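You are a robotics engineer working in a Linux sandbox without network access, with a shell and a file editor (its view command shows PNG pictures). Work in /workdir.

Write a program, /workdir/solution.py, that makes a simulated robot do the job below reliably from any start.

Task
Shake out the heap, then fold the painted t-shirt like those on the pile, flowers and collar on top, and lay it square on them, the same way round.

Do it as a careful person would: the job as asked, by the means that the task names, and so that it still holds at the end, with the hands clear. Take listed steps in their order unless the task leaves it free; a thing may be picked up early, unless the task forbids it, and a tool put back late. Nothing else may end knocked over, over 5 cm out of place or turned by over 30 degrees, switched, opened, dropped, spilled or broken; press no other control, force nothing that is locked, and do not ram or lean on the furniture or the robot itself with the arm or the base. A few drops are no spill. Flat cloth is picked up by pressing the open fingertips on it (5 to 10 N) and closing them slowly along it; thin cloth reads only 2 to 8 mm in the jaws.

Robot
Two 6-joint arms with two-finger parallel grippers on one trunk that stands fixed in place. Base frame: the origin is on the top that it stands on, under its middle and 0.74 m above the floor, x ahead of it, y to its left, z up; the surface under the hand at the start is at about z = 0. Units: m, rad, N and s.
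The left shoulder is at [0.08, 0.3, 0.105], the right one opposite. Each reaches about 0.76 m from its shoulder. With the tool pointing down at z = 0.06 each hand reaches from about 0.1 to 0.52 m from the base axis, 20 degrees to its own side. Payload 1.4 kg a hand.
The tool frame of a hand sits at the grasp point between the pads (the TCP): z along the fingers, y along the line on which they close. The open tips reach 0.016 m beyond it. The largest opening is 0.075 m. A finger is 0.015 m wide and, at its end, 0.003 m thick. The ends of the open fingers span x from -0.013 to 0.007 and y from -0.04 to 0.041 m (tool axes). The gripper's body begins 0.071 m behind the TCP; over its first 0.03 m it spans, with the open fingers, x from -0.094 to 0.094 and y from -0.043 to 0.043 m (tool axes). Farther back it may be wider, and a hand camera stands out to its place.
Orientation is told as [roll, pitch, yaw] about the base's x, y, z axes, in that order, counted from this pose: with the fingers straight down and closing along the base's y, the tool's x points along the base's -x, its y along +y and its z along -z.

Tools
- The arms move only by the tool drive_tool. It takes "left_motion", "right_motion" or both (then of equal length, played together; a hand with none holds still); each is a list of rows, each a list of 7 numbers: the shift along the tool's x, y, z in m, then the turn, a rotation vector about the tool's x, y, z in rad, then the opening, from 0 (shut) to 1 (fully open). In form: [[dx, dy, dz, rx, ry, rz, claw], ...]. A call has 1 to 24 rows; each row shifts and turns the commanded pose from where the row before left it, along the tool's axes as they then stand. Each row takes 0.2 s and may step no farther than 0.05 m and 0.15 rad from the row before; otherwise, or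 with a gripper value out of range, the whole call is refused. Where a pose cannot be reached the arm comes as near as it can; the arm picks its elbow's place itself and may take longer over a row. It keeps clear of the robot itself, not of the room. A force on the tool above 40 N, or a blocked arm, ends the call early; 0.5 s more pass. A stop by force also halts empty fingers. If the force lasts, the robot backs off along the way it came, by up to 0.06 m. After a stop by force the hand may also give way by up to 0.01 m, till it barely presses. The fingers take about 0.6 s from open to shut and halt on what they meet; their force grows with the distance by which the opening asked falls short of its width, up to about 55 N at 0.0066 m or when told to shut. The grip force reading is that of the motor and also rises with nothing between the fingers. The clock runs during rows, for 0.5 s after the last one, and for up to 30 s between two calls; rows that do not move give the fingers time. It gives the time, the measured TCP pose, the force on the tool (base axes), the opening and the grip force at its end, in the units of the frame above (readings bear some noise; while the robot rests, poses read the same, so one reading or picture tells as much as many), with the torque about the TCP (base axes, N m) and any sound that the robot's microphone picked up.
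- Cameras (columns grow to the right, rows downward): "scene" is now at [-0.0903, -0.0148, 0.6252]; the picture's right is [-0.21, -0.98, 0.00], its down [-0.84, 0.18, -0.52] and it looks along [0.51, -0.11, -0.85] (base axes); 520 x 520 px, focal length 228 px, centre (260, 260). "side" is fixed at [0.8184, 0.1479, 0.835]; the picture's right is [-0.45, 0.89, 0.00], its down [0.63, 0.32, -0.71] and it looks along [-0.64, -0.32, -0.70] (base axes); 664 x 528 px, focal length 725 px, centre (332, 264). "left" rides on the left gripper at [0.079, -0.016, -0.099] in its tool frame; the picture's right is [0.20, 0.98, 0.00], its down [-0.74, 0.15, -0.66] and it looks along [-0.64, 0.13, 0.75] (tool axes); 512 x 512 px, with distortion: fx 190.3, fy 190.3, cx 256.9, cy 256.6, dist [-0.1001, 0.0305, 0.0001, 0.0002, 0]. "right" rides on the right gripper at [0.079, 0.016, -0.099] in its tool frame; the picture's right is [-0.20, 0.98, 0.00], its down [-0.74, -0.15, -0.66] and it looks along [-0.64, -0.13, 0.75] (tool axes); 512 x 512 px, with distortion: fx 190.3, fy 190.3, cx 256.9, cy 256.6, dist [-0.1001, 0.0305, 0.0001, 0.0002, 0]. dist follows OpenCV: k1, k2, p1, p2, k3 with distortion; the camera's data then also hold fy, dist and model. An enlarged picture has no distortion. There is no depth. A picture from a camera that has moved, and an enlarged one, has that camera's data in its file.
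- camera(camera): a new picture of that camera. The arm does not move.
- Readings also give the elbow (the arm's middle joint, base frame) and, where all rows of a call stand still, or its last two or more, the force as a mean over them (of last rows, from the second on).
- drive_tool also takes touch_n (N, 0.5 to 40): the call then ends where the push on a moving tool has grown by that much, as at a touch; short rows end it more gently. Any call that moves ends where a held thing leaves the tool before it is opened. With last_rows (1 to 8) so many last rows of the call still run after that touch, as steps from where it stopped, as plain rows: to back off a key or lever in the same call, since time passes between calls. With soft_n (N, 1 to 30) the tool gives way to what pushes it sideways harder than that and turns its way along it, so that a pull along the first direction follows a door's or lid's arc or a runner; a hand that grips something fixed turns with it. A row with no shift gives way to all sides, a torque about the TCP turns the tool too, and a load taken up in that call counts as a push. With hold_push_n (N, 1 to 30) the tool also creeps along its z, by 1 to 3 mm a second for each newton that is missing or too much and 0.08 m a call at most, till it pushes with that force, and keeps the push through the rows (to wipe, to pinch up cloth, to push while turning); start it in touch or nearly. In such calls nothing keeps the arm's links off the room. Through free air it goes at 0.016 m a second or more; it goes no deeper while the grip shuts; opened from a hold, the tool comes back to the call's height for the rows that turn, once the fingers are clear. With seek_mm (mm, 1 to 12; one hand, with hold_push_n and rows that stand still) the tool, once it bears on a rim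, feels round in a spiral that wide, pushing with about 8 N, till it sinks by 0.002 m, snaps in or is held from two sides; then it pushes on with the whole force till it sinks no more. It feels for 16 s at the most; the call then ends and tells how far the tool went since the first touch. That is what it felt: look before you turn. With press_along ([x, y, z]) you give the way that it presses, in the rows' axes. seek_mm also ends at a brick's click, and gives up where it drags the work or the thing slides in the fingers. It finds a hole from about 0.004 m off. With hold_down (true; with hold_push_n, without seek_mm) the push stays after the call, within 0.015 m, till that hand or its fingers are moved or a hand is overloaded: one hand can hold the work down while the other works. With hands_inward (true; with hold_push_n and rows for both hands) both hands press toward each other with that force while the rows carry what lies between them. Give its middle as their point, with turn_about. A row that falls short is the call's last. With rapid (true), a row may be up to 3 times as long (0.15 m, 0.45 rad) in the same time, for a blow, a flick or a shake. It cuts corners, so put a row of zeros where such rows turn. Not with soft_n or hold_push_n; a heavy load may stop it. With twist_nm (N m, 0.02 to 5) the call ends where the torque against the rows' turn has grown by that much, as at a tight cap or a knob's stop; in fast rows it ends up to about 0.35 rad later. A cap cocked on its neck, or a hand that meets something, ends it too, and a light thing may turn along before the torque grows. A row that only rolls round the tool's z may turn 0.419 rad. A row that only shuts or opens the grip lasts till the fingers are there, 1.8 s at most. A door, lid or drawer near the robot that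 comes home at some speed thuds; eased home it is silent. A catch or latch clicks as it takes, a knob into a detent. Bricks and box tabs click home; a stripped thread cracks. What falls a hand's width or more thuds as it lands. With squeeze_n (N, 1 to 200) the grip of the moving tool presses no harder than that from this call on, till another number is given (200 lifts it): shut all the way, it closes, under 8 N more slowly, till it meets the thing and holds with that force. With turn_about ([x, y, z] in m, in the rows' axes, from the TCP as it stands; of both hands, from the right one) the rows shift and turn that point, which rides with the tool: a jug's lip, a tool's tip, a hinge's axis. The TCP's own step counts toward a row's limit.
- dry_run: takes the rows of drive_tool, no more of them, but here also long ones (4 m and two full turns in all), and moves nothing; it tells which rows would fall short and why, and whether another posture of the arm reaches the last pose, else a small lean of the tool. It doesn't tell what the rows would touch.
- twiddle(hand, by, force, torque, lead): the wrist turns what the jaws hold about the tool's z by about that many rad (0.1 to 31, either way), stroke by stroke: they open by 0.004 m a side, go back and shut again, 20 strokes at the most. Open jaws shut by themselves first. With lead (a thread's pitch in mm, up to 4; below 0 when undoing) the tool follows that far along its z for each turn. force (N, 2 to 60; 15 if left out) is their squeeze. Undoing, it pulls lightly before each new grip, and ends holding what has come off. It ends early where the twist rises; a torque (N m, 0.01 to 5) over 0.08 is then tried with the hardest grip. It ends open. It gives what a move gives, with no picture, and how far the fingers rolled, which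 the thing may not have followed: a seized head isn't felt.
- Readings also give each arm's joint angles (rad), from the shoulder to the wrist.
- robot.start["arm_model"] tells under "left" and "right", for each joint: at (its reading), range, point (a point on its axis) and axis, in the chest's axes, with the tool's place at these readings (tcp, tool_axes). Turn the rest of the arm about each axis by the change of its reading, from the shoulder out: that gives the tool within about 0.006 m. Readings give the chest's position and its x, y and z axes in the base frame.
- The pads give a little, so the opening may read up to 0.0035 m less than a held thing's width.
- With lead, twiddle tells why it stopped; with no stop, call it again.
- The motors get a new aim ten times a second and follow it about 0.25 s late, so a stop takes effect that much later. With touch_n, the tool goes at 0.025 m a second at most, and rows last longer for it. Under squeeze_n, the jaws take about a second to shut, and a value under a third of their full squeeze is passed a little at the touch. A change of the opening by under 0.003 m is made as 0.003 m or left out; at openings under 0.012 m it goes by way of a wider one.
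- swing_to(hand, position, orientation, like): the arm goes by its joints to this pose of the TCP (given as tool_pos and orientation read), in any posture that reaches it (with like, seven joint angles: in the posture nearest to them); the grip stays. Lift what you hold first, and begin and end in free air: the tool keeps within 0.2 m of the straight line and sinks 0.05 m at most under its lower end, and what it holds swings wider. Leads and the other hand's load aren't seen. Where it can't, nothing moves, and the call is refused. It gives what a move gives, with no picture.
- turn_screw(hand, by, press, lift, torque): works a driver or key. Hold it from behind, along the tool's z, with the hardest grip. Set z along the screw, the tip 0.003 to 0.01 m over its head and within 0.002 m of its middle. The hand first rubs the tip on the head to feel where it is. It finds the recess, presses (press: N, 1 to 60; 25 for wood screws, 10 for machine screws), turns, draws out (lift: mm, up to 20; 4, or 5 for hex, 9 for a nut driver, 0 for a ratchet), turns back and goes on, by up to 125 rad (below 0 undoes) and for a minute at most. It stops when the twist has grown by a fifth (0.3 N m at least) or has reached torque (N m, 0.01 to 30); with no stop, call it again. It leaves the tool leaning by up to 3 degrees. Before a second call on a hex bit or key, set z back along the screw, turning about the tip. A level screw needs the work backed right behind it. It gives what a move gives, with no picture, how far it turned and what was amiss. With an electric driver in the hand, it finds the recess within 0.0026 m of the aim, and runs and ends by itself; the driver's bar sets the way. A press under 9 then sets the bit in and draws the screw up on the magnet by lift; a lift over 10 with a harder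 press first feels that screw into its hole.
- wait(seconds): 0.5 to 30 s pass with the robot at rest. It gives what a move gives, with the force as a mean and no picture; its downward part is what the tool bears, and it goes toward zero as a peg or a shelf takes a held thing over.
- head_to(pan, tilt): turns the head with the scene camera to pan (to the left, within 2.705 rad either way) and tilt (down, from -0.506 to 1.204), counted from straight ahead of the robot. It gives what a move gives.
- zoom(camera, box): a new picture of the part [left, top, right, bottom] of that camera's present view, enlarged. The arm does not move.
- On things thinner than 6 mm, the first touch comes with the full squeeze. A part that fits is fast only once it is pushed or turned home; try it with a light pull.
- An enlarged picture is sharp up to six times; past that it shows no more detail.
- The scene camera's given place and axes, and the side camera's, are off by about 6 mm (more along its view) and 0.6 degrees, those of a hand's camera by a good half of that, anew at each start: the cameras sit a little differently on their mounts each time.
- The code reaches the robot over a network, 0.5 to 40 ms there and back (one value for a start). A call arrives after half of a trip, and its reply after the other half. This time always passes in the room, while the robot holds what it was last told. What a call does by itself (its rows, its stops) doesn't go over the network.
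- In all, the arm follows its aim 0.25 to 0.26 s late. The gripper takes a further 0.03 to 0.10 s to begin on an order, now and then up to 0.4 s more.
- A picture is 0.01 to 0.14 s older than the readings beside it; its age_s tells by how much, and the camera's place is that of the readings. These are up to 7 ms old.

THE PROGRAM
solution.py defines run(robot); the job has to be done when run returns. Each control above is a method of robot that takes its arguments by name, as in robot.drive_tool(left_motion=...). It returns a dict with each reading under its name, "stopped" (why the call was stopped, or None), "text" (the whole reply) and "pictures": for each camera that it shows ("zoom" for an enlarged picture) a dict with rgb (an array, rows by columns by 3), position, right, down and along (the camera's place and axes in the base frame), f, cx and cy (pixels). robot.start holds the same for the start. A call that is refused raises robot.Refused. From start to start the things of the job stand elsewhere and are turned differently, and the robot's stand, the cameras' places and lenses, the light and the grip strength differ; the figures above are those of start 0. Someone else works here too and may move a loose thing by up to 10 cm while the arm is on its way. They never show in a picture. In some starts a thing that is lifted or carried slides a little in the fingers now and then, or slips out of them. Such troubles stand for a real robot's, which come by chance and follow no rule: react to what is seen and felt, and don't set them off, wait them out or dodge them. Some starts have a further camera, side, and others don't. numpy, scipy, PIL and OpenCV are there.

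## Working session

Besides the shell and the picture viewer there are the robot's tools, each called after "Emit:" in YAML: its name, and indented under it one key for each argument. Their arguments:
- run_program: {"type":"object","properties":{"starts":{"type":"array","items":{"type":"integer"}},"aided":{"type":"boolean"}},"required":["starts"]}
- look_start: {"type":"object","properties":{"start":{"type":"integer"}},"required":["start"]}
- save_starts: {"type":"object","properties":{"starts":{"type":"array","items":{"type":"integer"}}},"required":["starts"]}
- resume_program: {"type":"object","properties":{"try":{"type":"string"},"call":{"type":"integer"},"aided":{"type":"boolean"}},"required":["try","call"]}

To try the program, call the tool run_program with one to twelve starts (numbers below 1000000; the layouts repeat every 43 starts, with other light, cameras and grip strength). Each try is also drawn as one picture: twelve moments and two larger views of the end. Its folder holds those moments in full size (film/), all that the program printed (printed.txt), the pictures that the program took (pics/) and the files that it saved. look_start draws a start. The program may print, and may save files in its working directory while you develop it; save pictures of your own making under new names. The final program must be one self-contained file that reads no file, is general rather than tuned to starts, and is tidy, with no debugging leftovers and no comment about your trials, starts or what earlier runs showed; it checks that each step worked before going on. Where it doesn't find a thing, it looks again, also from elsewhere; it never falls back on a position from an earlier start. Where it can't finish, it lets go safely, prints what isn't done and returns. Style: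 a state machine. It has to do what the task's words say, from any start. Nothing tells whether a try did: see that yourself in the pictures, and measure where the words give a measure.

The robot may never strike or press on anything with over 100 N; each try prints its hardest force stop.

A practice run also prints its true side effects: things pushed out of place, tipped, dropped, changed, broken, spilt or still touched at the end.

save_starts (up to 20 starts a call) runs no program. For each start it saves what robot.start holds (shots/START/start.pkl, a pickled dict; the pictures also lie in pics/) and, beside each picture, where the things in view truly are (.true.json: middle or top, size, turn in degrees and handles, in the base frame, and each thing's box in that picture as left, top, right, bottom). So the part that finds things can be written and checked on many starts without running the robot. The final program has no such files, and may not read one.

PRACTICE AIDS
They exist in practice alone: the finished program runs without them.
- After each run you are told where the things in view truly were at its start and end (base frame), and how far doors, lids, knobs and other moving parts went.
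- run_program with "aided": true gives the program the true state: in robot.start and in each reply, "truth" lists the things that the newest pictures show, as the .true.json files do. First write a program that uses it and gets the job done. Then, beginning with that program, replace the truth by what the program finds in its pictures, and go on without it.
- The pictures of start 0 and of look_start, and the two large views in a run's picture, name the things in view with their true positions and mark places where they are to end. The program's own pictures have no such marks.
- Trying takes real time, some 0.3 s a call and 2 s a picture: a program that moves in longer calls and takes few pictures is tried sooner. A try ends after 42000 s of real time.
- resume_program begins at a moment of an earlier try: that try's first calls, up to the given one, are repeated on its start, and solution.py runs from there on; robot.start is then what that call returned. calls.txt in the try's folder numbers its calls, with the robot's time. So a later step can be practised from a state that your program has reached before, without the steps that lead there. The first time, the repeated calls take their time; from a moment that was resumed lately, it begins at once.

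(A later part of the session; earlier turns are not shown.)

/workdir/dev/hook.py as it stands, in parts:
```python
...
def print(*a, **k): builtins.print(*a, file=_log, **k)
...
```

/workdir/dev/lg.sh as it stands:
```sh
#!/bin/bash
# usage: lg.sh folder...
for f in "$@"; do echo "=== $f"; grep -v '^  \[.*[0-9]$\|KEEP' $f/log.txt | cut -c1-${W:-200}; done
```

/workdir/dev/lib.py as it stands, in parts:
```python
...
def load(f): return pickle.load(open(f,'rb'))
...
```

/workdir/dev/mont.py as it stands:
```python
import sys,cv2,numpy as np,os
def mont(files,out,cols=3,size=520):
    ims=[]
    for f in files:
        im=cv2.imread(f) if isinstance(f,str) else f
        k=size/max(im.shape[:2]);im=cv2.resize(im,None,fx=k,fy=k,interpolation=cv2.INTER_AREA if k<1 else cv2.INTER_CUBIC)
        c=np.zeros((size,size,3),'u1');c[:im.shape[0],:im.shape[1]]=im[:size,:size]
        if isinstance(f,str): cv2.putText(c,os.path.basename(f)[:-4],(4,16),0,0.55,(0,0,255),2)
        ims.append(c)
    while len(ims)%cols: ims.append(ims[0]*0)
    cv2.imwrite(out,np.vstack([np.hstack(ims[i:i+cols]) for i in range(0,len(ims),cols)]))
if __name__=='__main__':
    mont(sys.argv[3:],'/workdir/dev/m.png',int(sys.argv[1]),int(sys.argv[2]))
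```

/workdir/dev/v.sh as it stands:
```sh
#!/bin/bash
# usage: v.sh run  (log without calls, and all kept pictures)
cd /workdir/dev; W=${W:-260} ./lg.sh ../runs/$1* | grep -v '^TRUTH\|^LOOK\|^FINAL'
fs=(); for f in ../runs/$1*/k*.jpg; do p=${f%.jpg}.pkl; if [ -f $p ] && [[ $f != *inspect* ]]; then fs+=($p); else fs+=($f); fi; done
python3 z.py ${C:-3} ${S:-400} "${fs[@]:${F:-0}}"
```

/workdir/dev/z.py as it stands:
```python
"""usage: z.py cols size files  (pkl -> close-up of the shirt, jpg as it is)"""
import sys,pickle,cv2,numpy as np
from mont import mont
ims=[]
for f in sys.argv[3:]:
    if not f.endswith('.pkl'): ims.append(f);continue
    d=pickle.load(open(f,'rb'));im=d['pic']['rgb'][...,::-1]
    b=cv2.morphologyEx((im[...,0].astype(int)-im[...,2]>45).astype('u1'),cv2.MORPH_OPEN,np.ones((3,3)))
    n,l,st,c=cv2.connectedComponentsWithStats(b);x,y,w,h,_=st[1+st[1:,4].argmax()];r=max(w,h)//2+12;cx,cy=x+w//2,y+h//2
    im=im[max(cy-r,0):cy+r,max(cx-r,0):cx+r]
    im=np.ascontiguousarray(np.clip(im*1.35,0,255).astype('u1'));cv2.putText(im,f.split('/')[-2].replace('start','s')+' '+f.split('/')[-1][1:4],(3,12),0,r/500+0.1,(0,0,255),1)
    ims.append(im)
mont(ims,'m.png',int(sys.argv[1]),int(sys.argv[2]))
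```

```bash
cd /workdir/dev; cut -c1-230 ../runs/033*/log.txt; F=0 ./v.sh 033 >/dev/null
```

```text
STATE stack call 166 t 0 wall 2
TRUTH [[0.24, 0.192, 0.03], [0.17, 0.172, 0.005], [0.199, 0.099, 0.005], [0.273, 0.117, 0.005]] [0.177, 0.183, 0.002] 0.26 0.054
LOOK stack  area 0.041 pile [0.623 0.218] 184
KEEP k001_stack 167
BOX [0.244 0.11 ] 32.0 [0.201 0.207]
  course 2.0 13.7 0.0 [[0.0, -0.1, -1.5], [0.1, 0.0, 0.5]]
  course 3.5 19.0 0.0 [[-0.1, 0.3, -1.3], [-0.0, -0.3, -1.6]]
  course 4.9 16.0 0.0 [[-0.1, 0.4, 1.8], [0.2, -0.0, -0.2]]
PINCH {'left': (array([0.29 , 0.195]), array([ 0.01, -0.1 , -1.51])), 'right': (array([0.143, 0.118]), array([0.09, 0.05, 0.46]))}
  [168 drive_tool wall 5 dt 274.8 t 274.8] L [0.3428, 0.2282, 0.1168] F[3.8, 0.3, 2.4] w 0.0607 R [0.1249, 0.1326, 0.0901] F[-1.1, -4.7, -3.0] w 0.0599
  [169 drive_tool wall 1 dt 1.7 t 276.5] L [0.2639, 0.2039, 0.0757] F[2.3, 0.8, 1.3] w 0.0607 R [0.131, 0.138, 0.0684] F[-0.3, -4.4, -1.9] w 0.0599
  [lag [-2. -0. -4.] [-4. -2.  4.] tip [0.265 0.209 0.059] [0.124 0.139 0.051] 0
  [170 drive_tool wall 14 dt 1.8 t 278.3] L [0.2592, 0.2045, 0.0208] F[-0.3, 1.9, 9.9] w 0.0603 R [0.1302, 0.1373, 0.0282] F[-1.6, 1.8, 14.3] w 0.0596
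  [lag [ -6.   4. -15.] [ -7. -10. -33.] tip [0.261 0.21  0.004] [0.123 0.138 0.011] 0
  [171 drive_tool wall 29 dt 2.3 t 280.6] L [0.2814, 0.1936, 0.021] F[-1.5, 2.4, 11.6] w 0.0041 R [0.1492, 0.1238, 0.0279] F[-1.5, 1.2, 13.8] w 0.0041
  [lag [ -2.   2. -17.] [ -3. -17. -34.] tip [0.283 0.199 0.004] [0.142 0.125 0.011] 0
  [172 drive_tool wall 14 dt 1.2 t 281.8] L [0.2829, 0.1906, 0.0433] F[-1.4, 0.8, -1.2] w 0.0041 R [0.1495, 0.1191, 0.0383] F[-0.2, -1.9, -0.1] w 0.0041
  [lag [ 3. -1. -1.] [-3. -5.  4.] tip [0.284 0.196 0.026] [0.143 0.12  0.021] 0
KEEP k002_cams 
  [175 drive_tool wall 54 dt 5.4 t 287.2] L [0.5666, 0.2635, 0.2719] F[-3.3, -0.7, -2.8] w 0.0037 R [0.4214, 0.2078, 0.2616] F[-3.7, -3.7, -3.0] w 0.0037
  [176 drive_tool wall 23 dt 1.9 t 289.1] L [0.6786, 0.3439, 0.2701] F[0.3, 0.6, 1.7] w 0.0037 R [0.5233, 0.29, 0.2641] F[-2.0, -3.6, -0.7] w 0.0037
  [lag [5. 5. 4.] [-15.   8.   2.] tip [0.694 0.342 0.264] [0.526 0.303 0.266] 0
KEEP k003_carry 
  [178 drive_tool wall 31 dt 2.6 t 291.7] L [0.6984, 0.2342, 0.142] F[-10.8, -0.1, -2.7] w 0.0037 R [0.5429, 0.2068, 0.1384] F[4.0, 1.7, 0.4] w 0.0037
  [lag [ 2. -2. -2.] [-12.   0. -10.] tip [0.711 0.23  0.132] [0.537 0.218 0.138] 0
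  [179 drive_tool wall 21 dt 1.5 t 293.2] L [0.701, 0.1768, 0.0842] F[4.1, -0.1, 1.7] w 0.0037 R [0.5561, 0.1455, 0.0739] F[-1.2, -0.6, 1.3] w 0.0037
  [lag [ -1.  -6. -10.] [ -9.  -4. -10.] tip [0.713 0.171 0.074] [0.551 0.157 0.074] 0
KEEP k004_cams 
  [182 drive_tool wall 21 dt 2.0 t 295.2] L [0.6769, 0.1553, 0.1272] F[7.9, -0.4, 0.3] w 0.03 R [0.5451, 0.0612, 0.0985] F[5.5, 2.3, -2.1] w 0.0296
  [lag [-2. -1. -1.] [-6. -4.  2.] tip [0.689 0.15  0.117] [0.54  0.073 0.098] 0
STATE inspect call 182 t 295.2 wall 222
  [183 drive_tool wall 5 dt 1.9 t 297.1] L [0.3584, 0.3254, 0.1754] F[2.6, 0.6, 1.4] w 0.03 R [0.5776, -0.1981, 0.1763] F[-5.2, -0.5, -3.1] w 0.0296
  [lag [-3. -2. -4.] [-4. -4. -3.] tip [0.362 0.332 0.16 ] [ 0.588 -0.191  0.164] 0
FINAL {'name': 'painted t-shirt', 'centre': [0.638, 0.2, 0.058], 'corners': [[0.565, 0.292, 0.059], [0.551, 0.109, 0.044], [0.703, 0.075, 0.036], [0.737, 0.263, 0.043]], 'top_z': 0.089, 'own_corners': [[0.684, 0.12, 0.056], [0.593
  own [array([-0.054,  0.102,  0.056]), array([0.037, 0.102, 0.062]), array([0.026, 0.023, 0.065]), array([-0.048,  0.027,  0.077]), array([0.011, 0.094, 0.068])]
KEEP k005_inspect 184
```

View /workdir/dev/m.png

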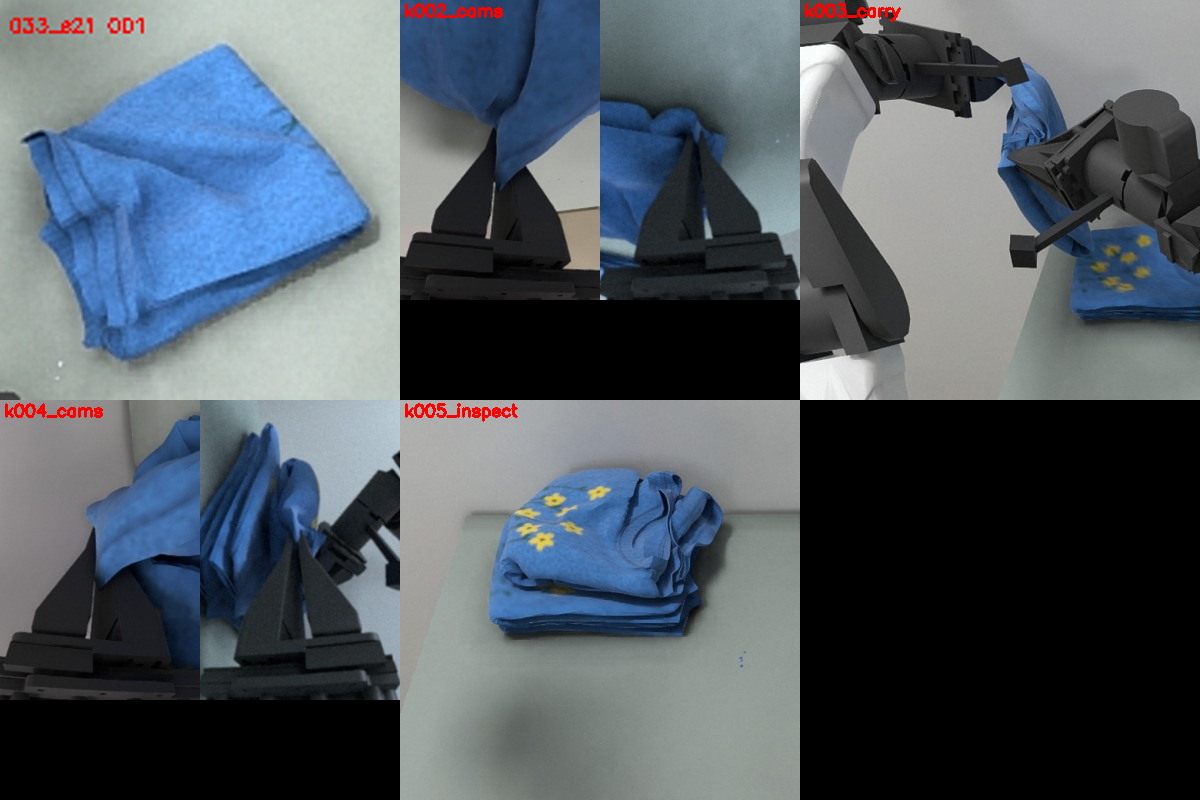

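View /workdir/runs/033_start21/film.png

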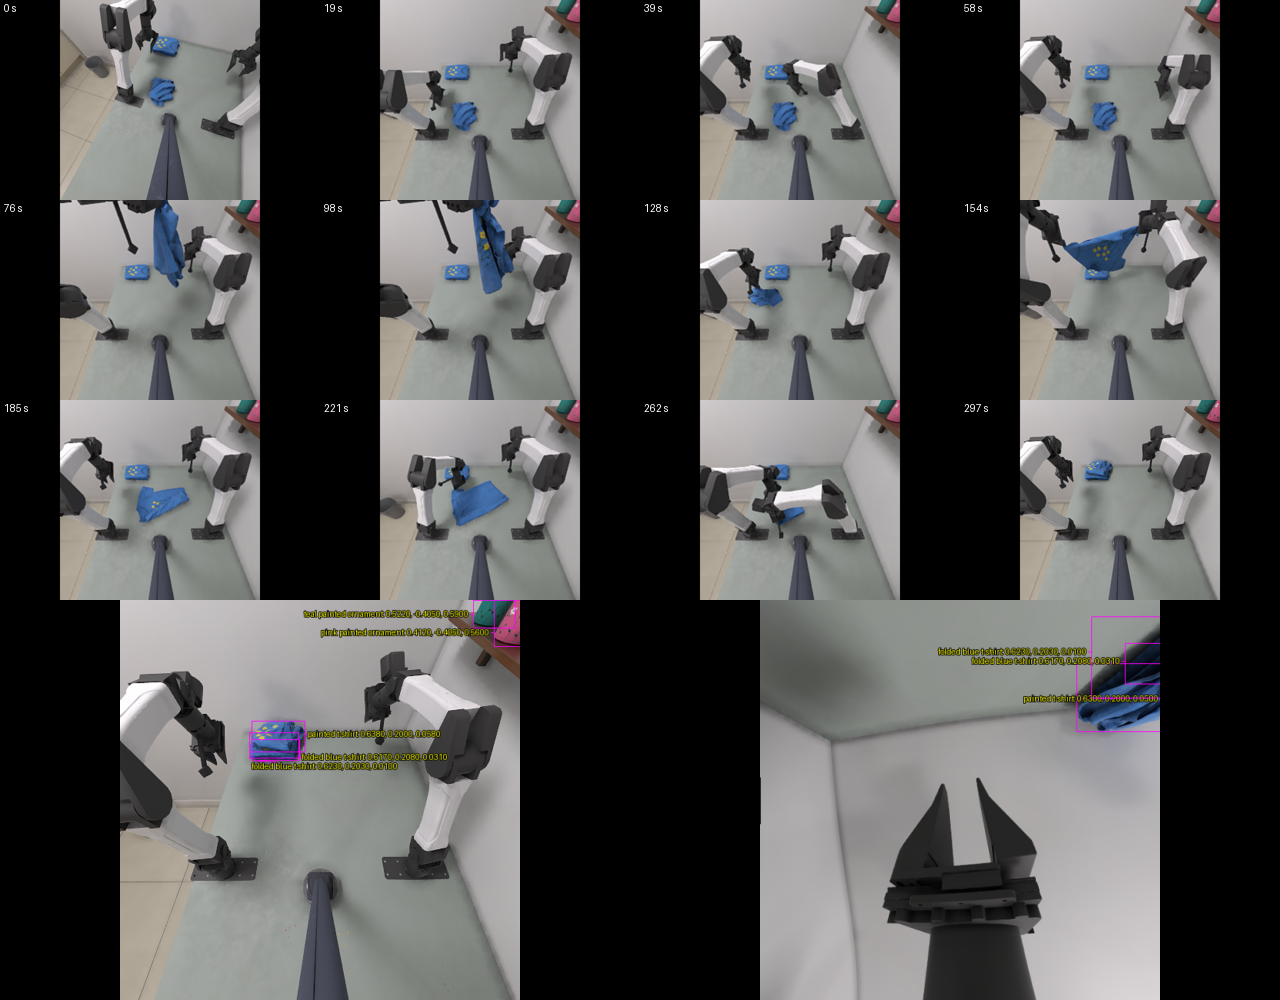

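```bash
cd /workdir/dev; python3 -c "
import cv2,pickle
k=pickle.load(open('../runs/033_start21/k005_inspect.pkl','rb'));im=k['pic']['rgb'];print(im.shape,k['pic']['f'])
cv2.imwrite('m.png',cv2.resize(im[80:380,80:480,::-1],None,fx=2.5,fy=2.5,interpolation=cv2.INTER_CUBIC))
for t in k['truth']: print(t)
"
```

```text
(520, 520, 3) 1038.5
{'name': 'painted t-shirt', 'centre': [0.638, 0.2, 0.058], 'corners': [[0.565, 0.292, 0.059], [0.551, 0.109, 0.044], [0.703, 0.075, 0.036], [0.737, 0.263, 0.043]], 'top_z': 0.089, 'own_corners': [[0.684, 0.12, 0.056], [0.593, 0.114, 0.062], [0.598, 0.193, 0.065], [0.672, 0.195, 0.077]], 'lies_open': 0.25, 'neck': [0.619, 0.124, 0.068]}
{'name': 'folded blue t-shirt', 'centre': [0.617, 0.208, 0.031], 'size': [0.189, 0.229, 0.021], 'yaw': -176.0, 'tilt': 0, 'foot_top_z': [0.021, 0.042]}
{'name': 'folded blue t-shirt', 'centre': [0.623, 0.203, 0.01], 'size': [0.189, 0.229, 0.021], 'yaw': -179.0, 'tilt': 0, 'foot_top_z': [0.0, 0.021]}
```

View /workdir/dev/m.png

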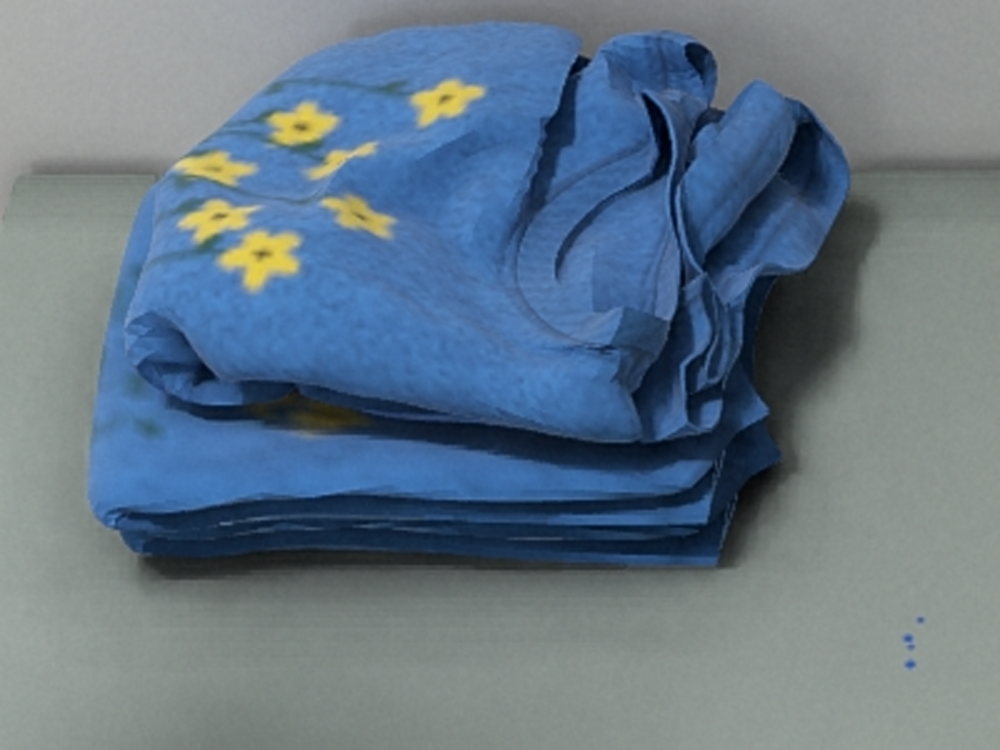

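```bash
cd /workdir/dev; cat z.py; python3 z.py 3 440 ../runs/017*/k*.pkl ../runs/031*/k*.pkl; ls ../runs/017*/k* ../runs/031*/k*
```

```text
"""usage: z.py cols size files  (pkl -> close-up of the shirt, jpg as it is)"""
import sys,pickle,cv2,numpy as np
from mont import mont
ims=[]
for f in sys.argv[3:]:
    if not f.endswith('.pkl'): ims.append(f);continue
    d=pickle.load(open(f,'rb'));im=d['pic']['rgb'][...,::-1]
    b=cv2.morphologyEx((im[...,0].astype(int)-im[...,2]>45).astype('u1'),cv2.MORPH_OPEN,np.ones((3,3)))
    n,l,st,c=cv2.connectedComponentsWithStats(b);x,y,w,h,_=st[1+st[1:,4].argmax()];r=max(w,h)//2+12;cx,cy=x+w//2,y+h//2
    im=im[max(cy-r,0):cy+r,max(cx-r,0):cx+r]
    im=np.ascontiguousarray(np.clip(im*1.35,0,255).astype('u1'));cv2.putText(im,f.split('/')[-2].replace('start','s')+' '+f.split('/')[-1][1:4],(3,12),0,r/500+0.1,(0,0,255),1)
    ims.append(im)
mont(ims,'m.png',int(sys.argv[1]),int(sys.argv[2]))
../runs/017_start21/k001_judge.jpg
../runs/017_start21/k001_judge.pkl
../runs/017_start21/k002_hang.jpg
../runs/017_start21/k003_judge.jpg
../runs/017_start21/k003_judge.pkl
../runs/017_start21/k004_fold_half.jpg
../runs/017_start21/k004_fold_half.pkl
../runs/017_start21/k005_stack.jpg
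../runs/017_start21/k005_stack.pkl
../runs/017_start21/k006_judge.jpg
../runs/017_start21/k006_judge.pkl
../runs/031_start21/k001_judge.jpg
../runs/031_start21/k001_judge.pkl
../runs/031_start21/k002_cams.jpg
../runs/031_start21/k003_cams.jpg
../runs/031_start21/k004_fold_half.jpg
../runs/031_start21/k004_fold_half.pkl
../runs/031_start21/k005_cams.jpg
../runs/031_start21/k006_judge.jpg
../runs/031_start21/k006_judge.pkl
```

View /workdir/dev/m.png

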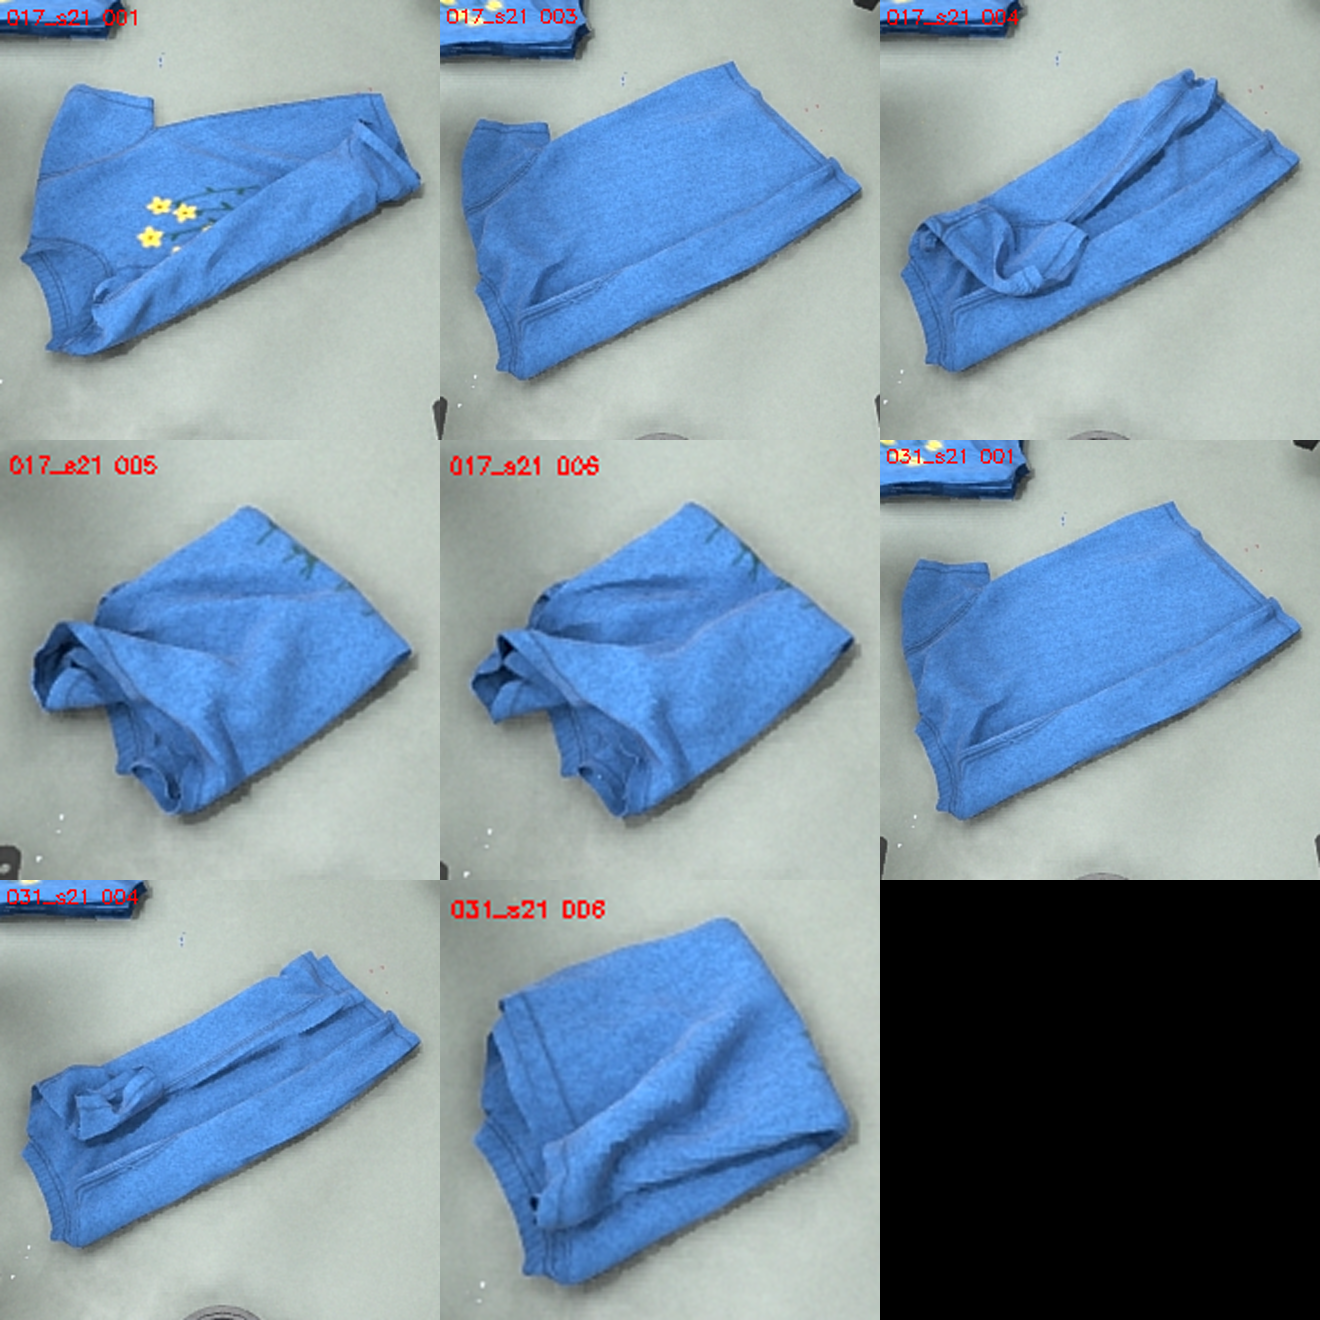

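```bash
cd /workdir/dev; grep -n -A22 "def fold_side" old_p5_A.txt | head -60; python3 z.py 4 330 ../runs/01[89]*/k*.pkl ../runs/020*/k*.pkl; ls ../runs/01[89]*/k*.pkl ../runs/020*/k*.pkl
```

```text
220:    def fold_side(self):
221-        """Fold the second side over."""
222-        shirt, (width, length) = self.box(0.006)
223-        side = self.open_side
224-        outward = side * heading(shirt.angle)
225-        hem = self.edge(shirt([side * width, 0.022 - length, 0]), outward, 0.009, 0.003)
226-        shoulder = self.edge(shirt([side * width, length - 0.075, 0]), outward, 0.018, 0.012)
227-        grips, cost = self.grips_for_two([(hem, outward), (shoulder, outward)], 0.4)
228-        line = shirt.origin @ outward - width + self.WIDTH
229-        ends = {}
230-        for hand, (point, _) in grips.items():
231-            apart = 0.012 * np.sign((point[:2] - shirt.origin) @ self.collar) * self.collar
232-            ends[hand] = point + at(2 * (line - point[:2] @ outward) * outward + apart, 0), outward
233-        ends, more = self.grips(ends, 0.4, grips)
234-        if max(cost, more) > 10:
235-            raise Setback("the side is out of reach")
236-        self.pinch(grips)
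237-        self.release(*grips, strokes=dict.fromkeys(grips, 0.03 * self.fold(grips, ends, 0.8)))
238-        return self.fold_half
239-
240-    def end_spots(self, shirt, width, y, inset, height):
241-        """Where and how to pinch an end of the folded shirt next to its corners: on its frame's x and -x side."""
242-        outward = np.sign(y) * self.collar
../runs/018_start21/k001_stack.pkl
../runs/018_start21/k003_inspect.pkl
../runs/019_start21/k001_judge.pkl
../runs/019_start21/k004_fold_side.pkl
../runs/020_start21/k001_judge.pkl
../runs/020_start21/k003_fold_side.pkl
```

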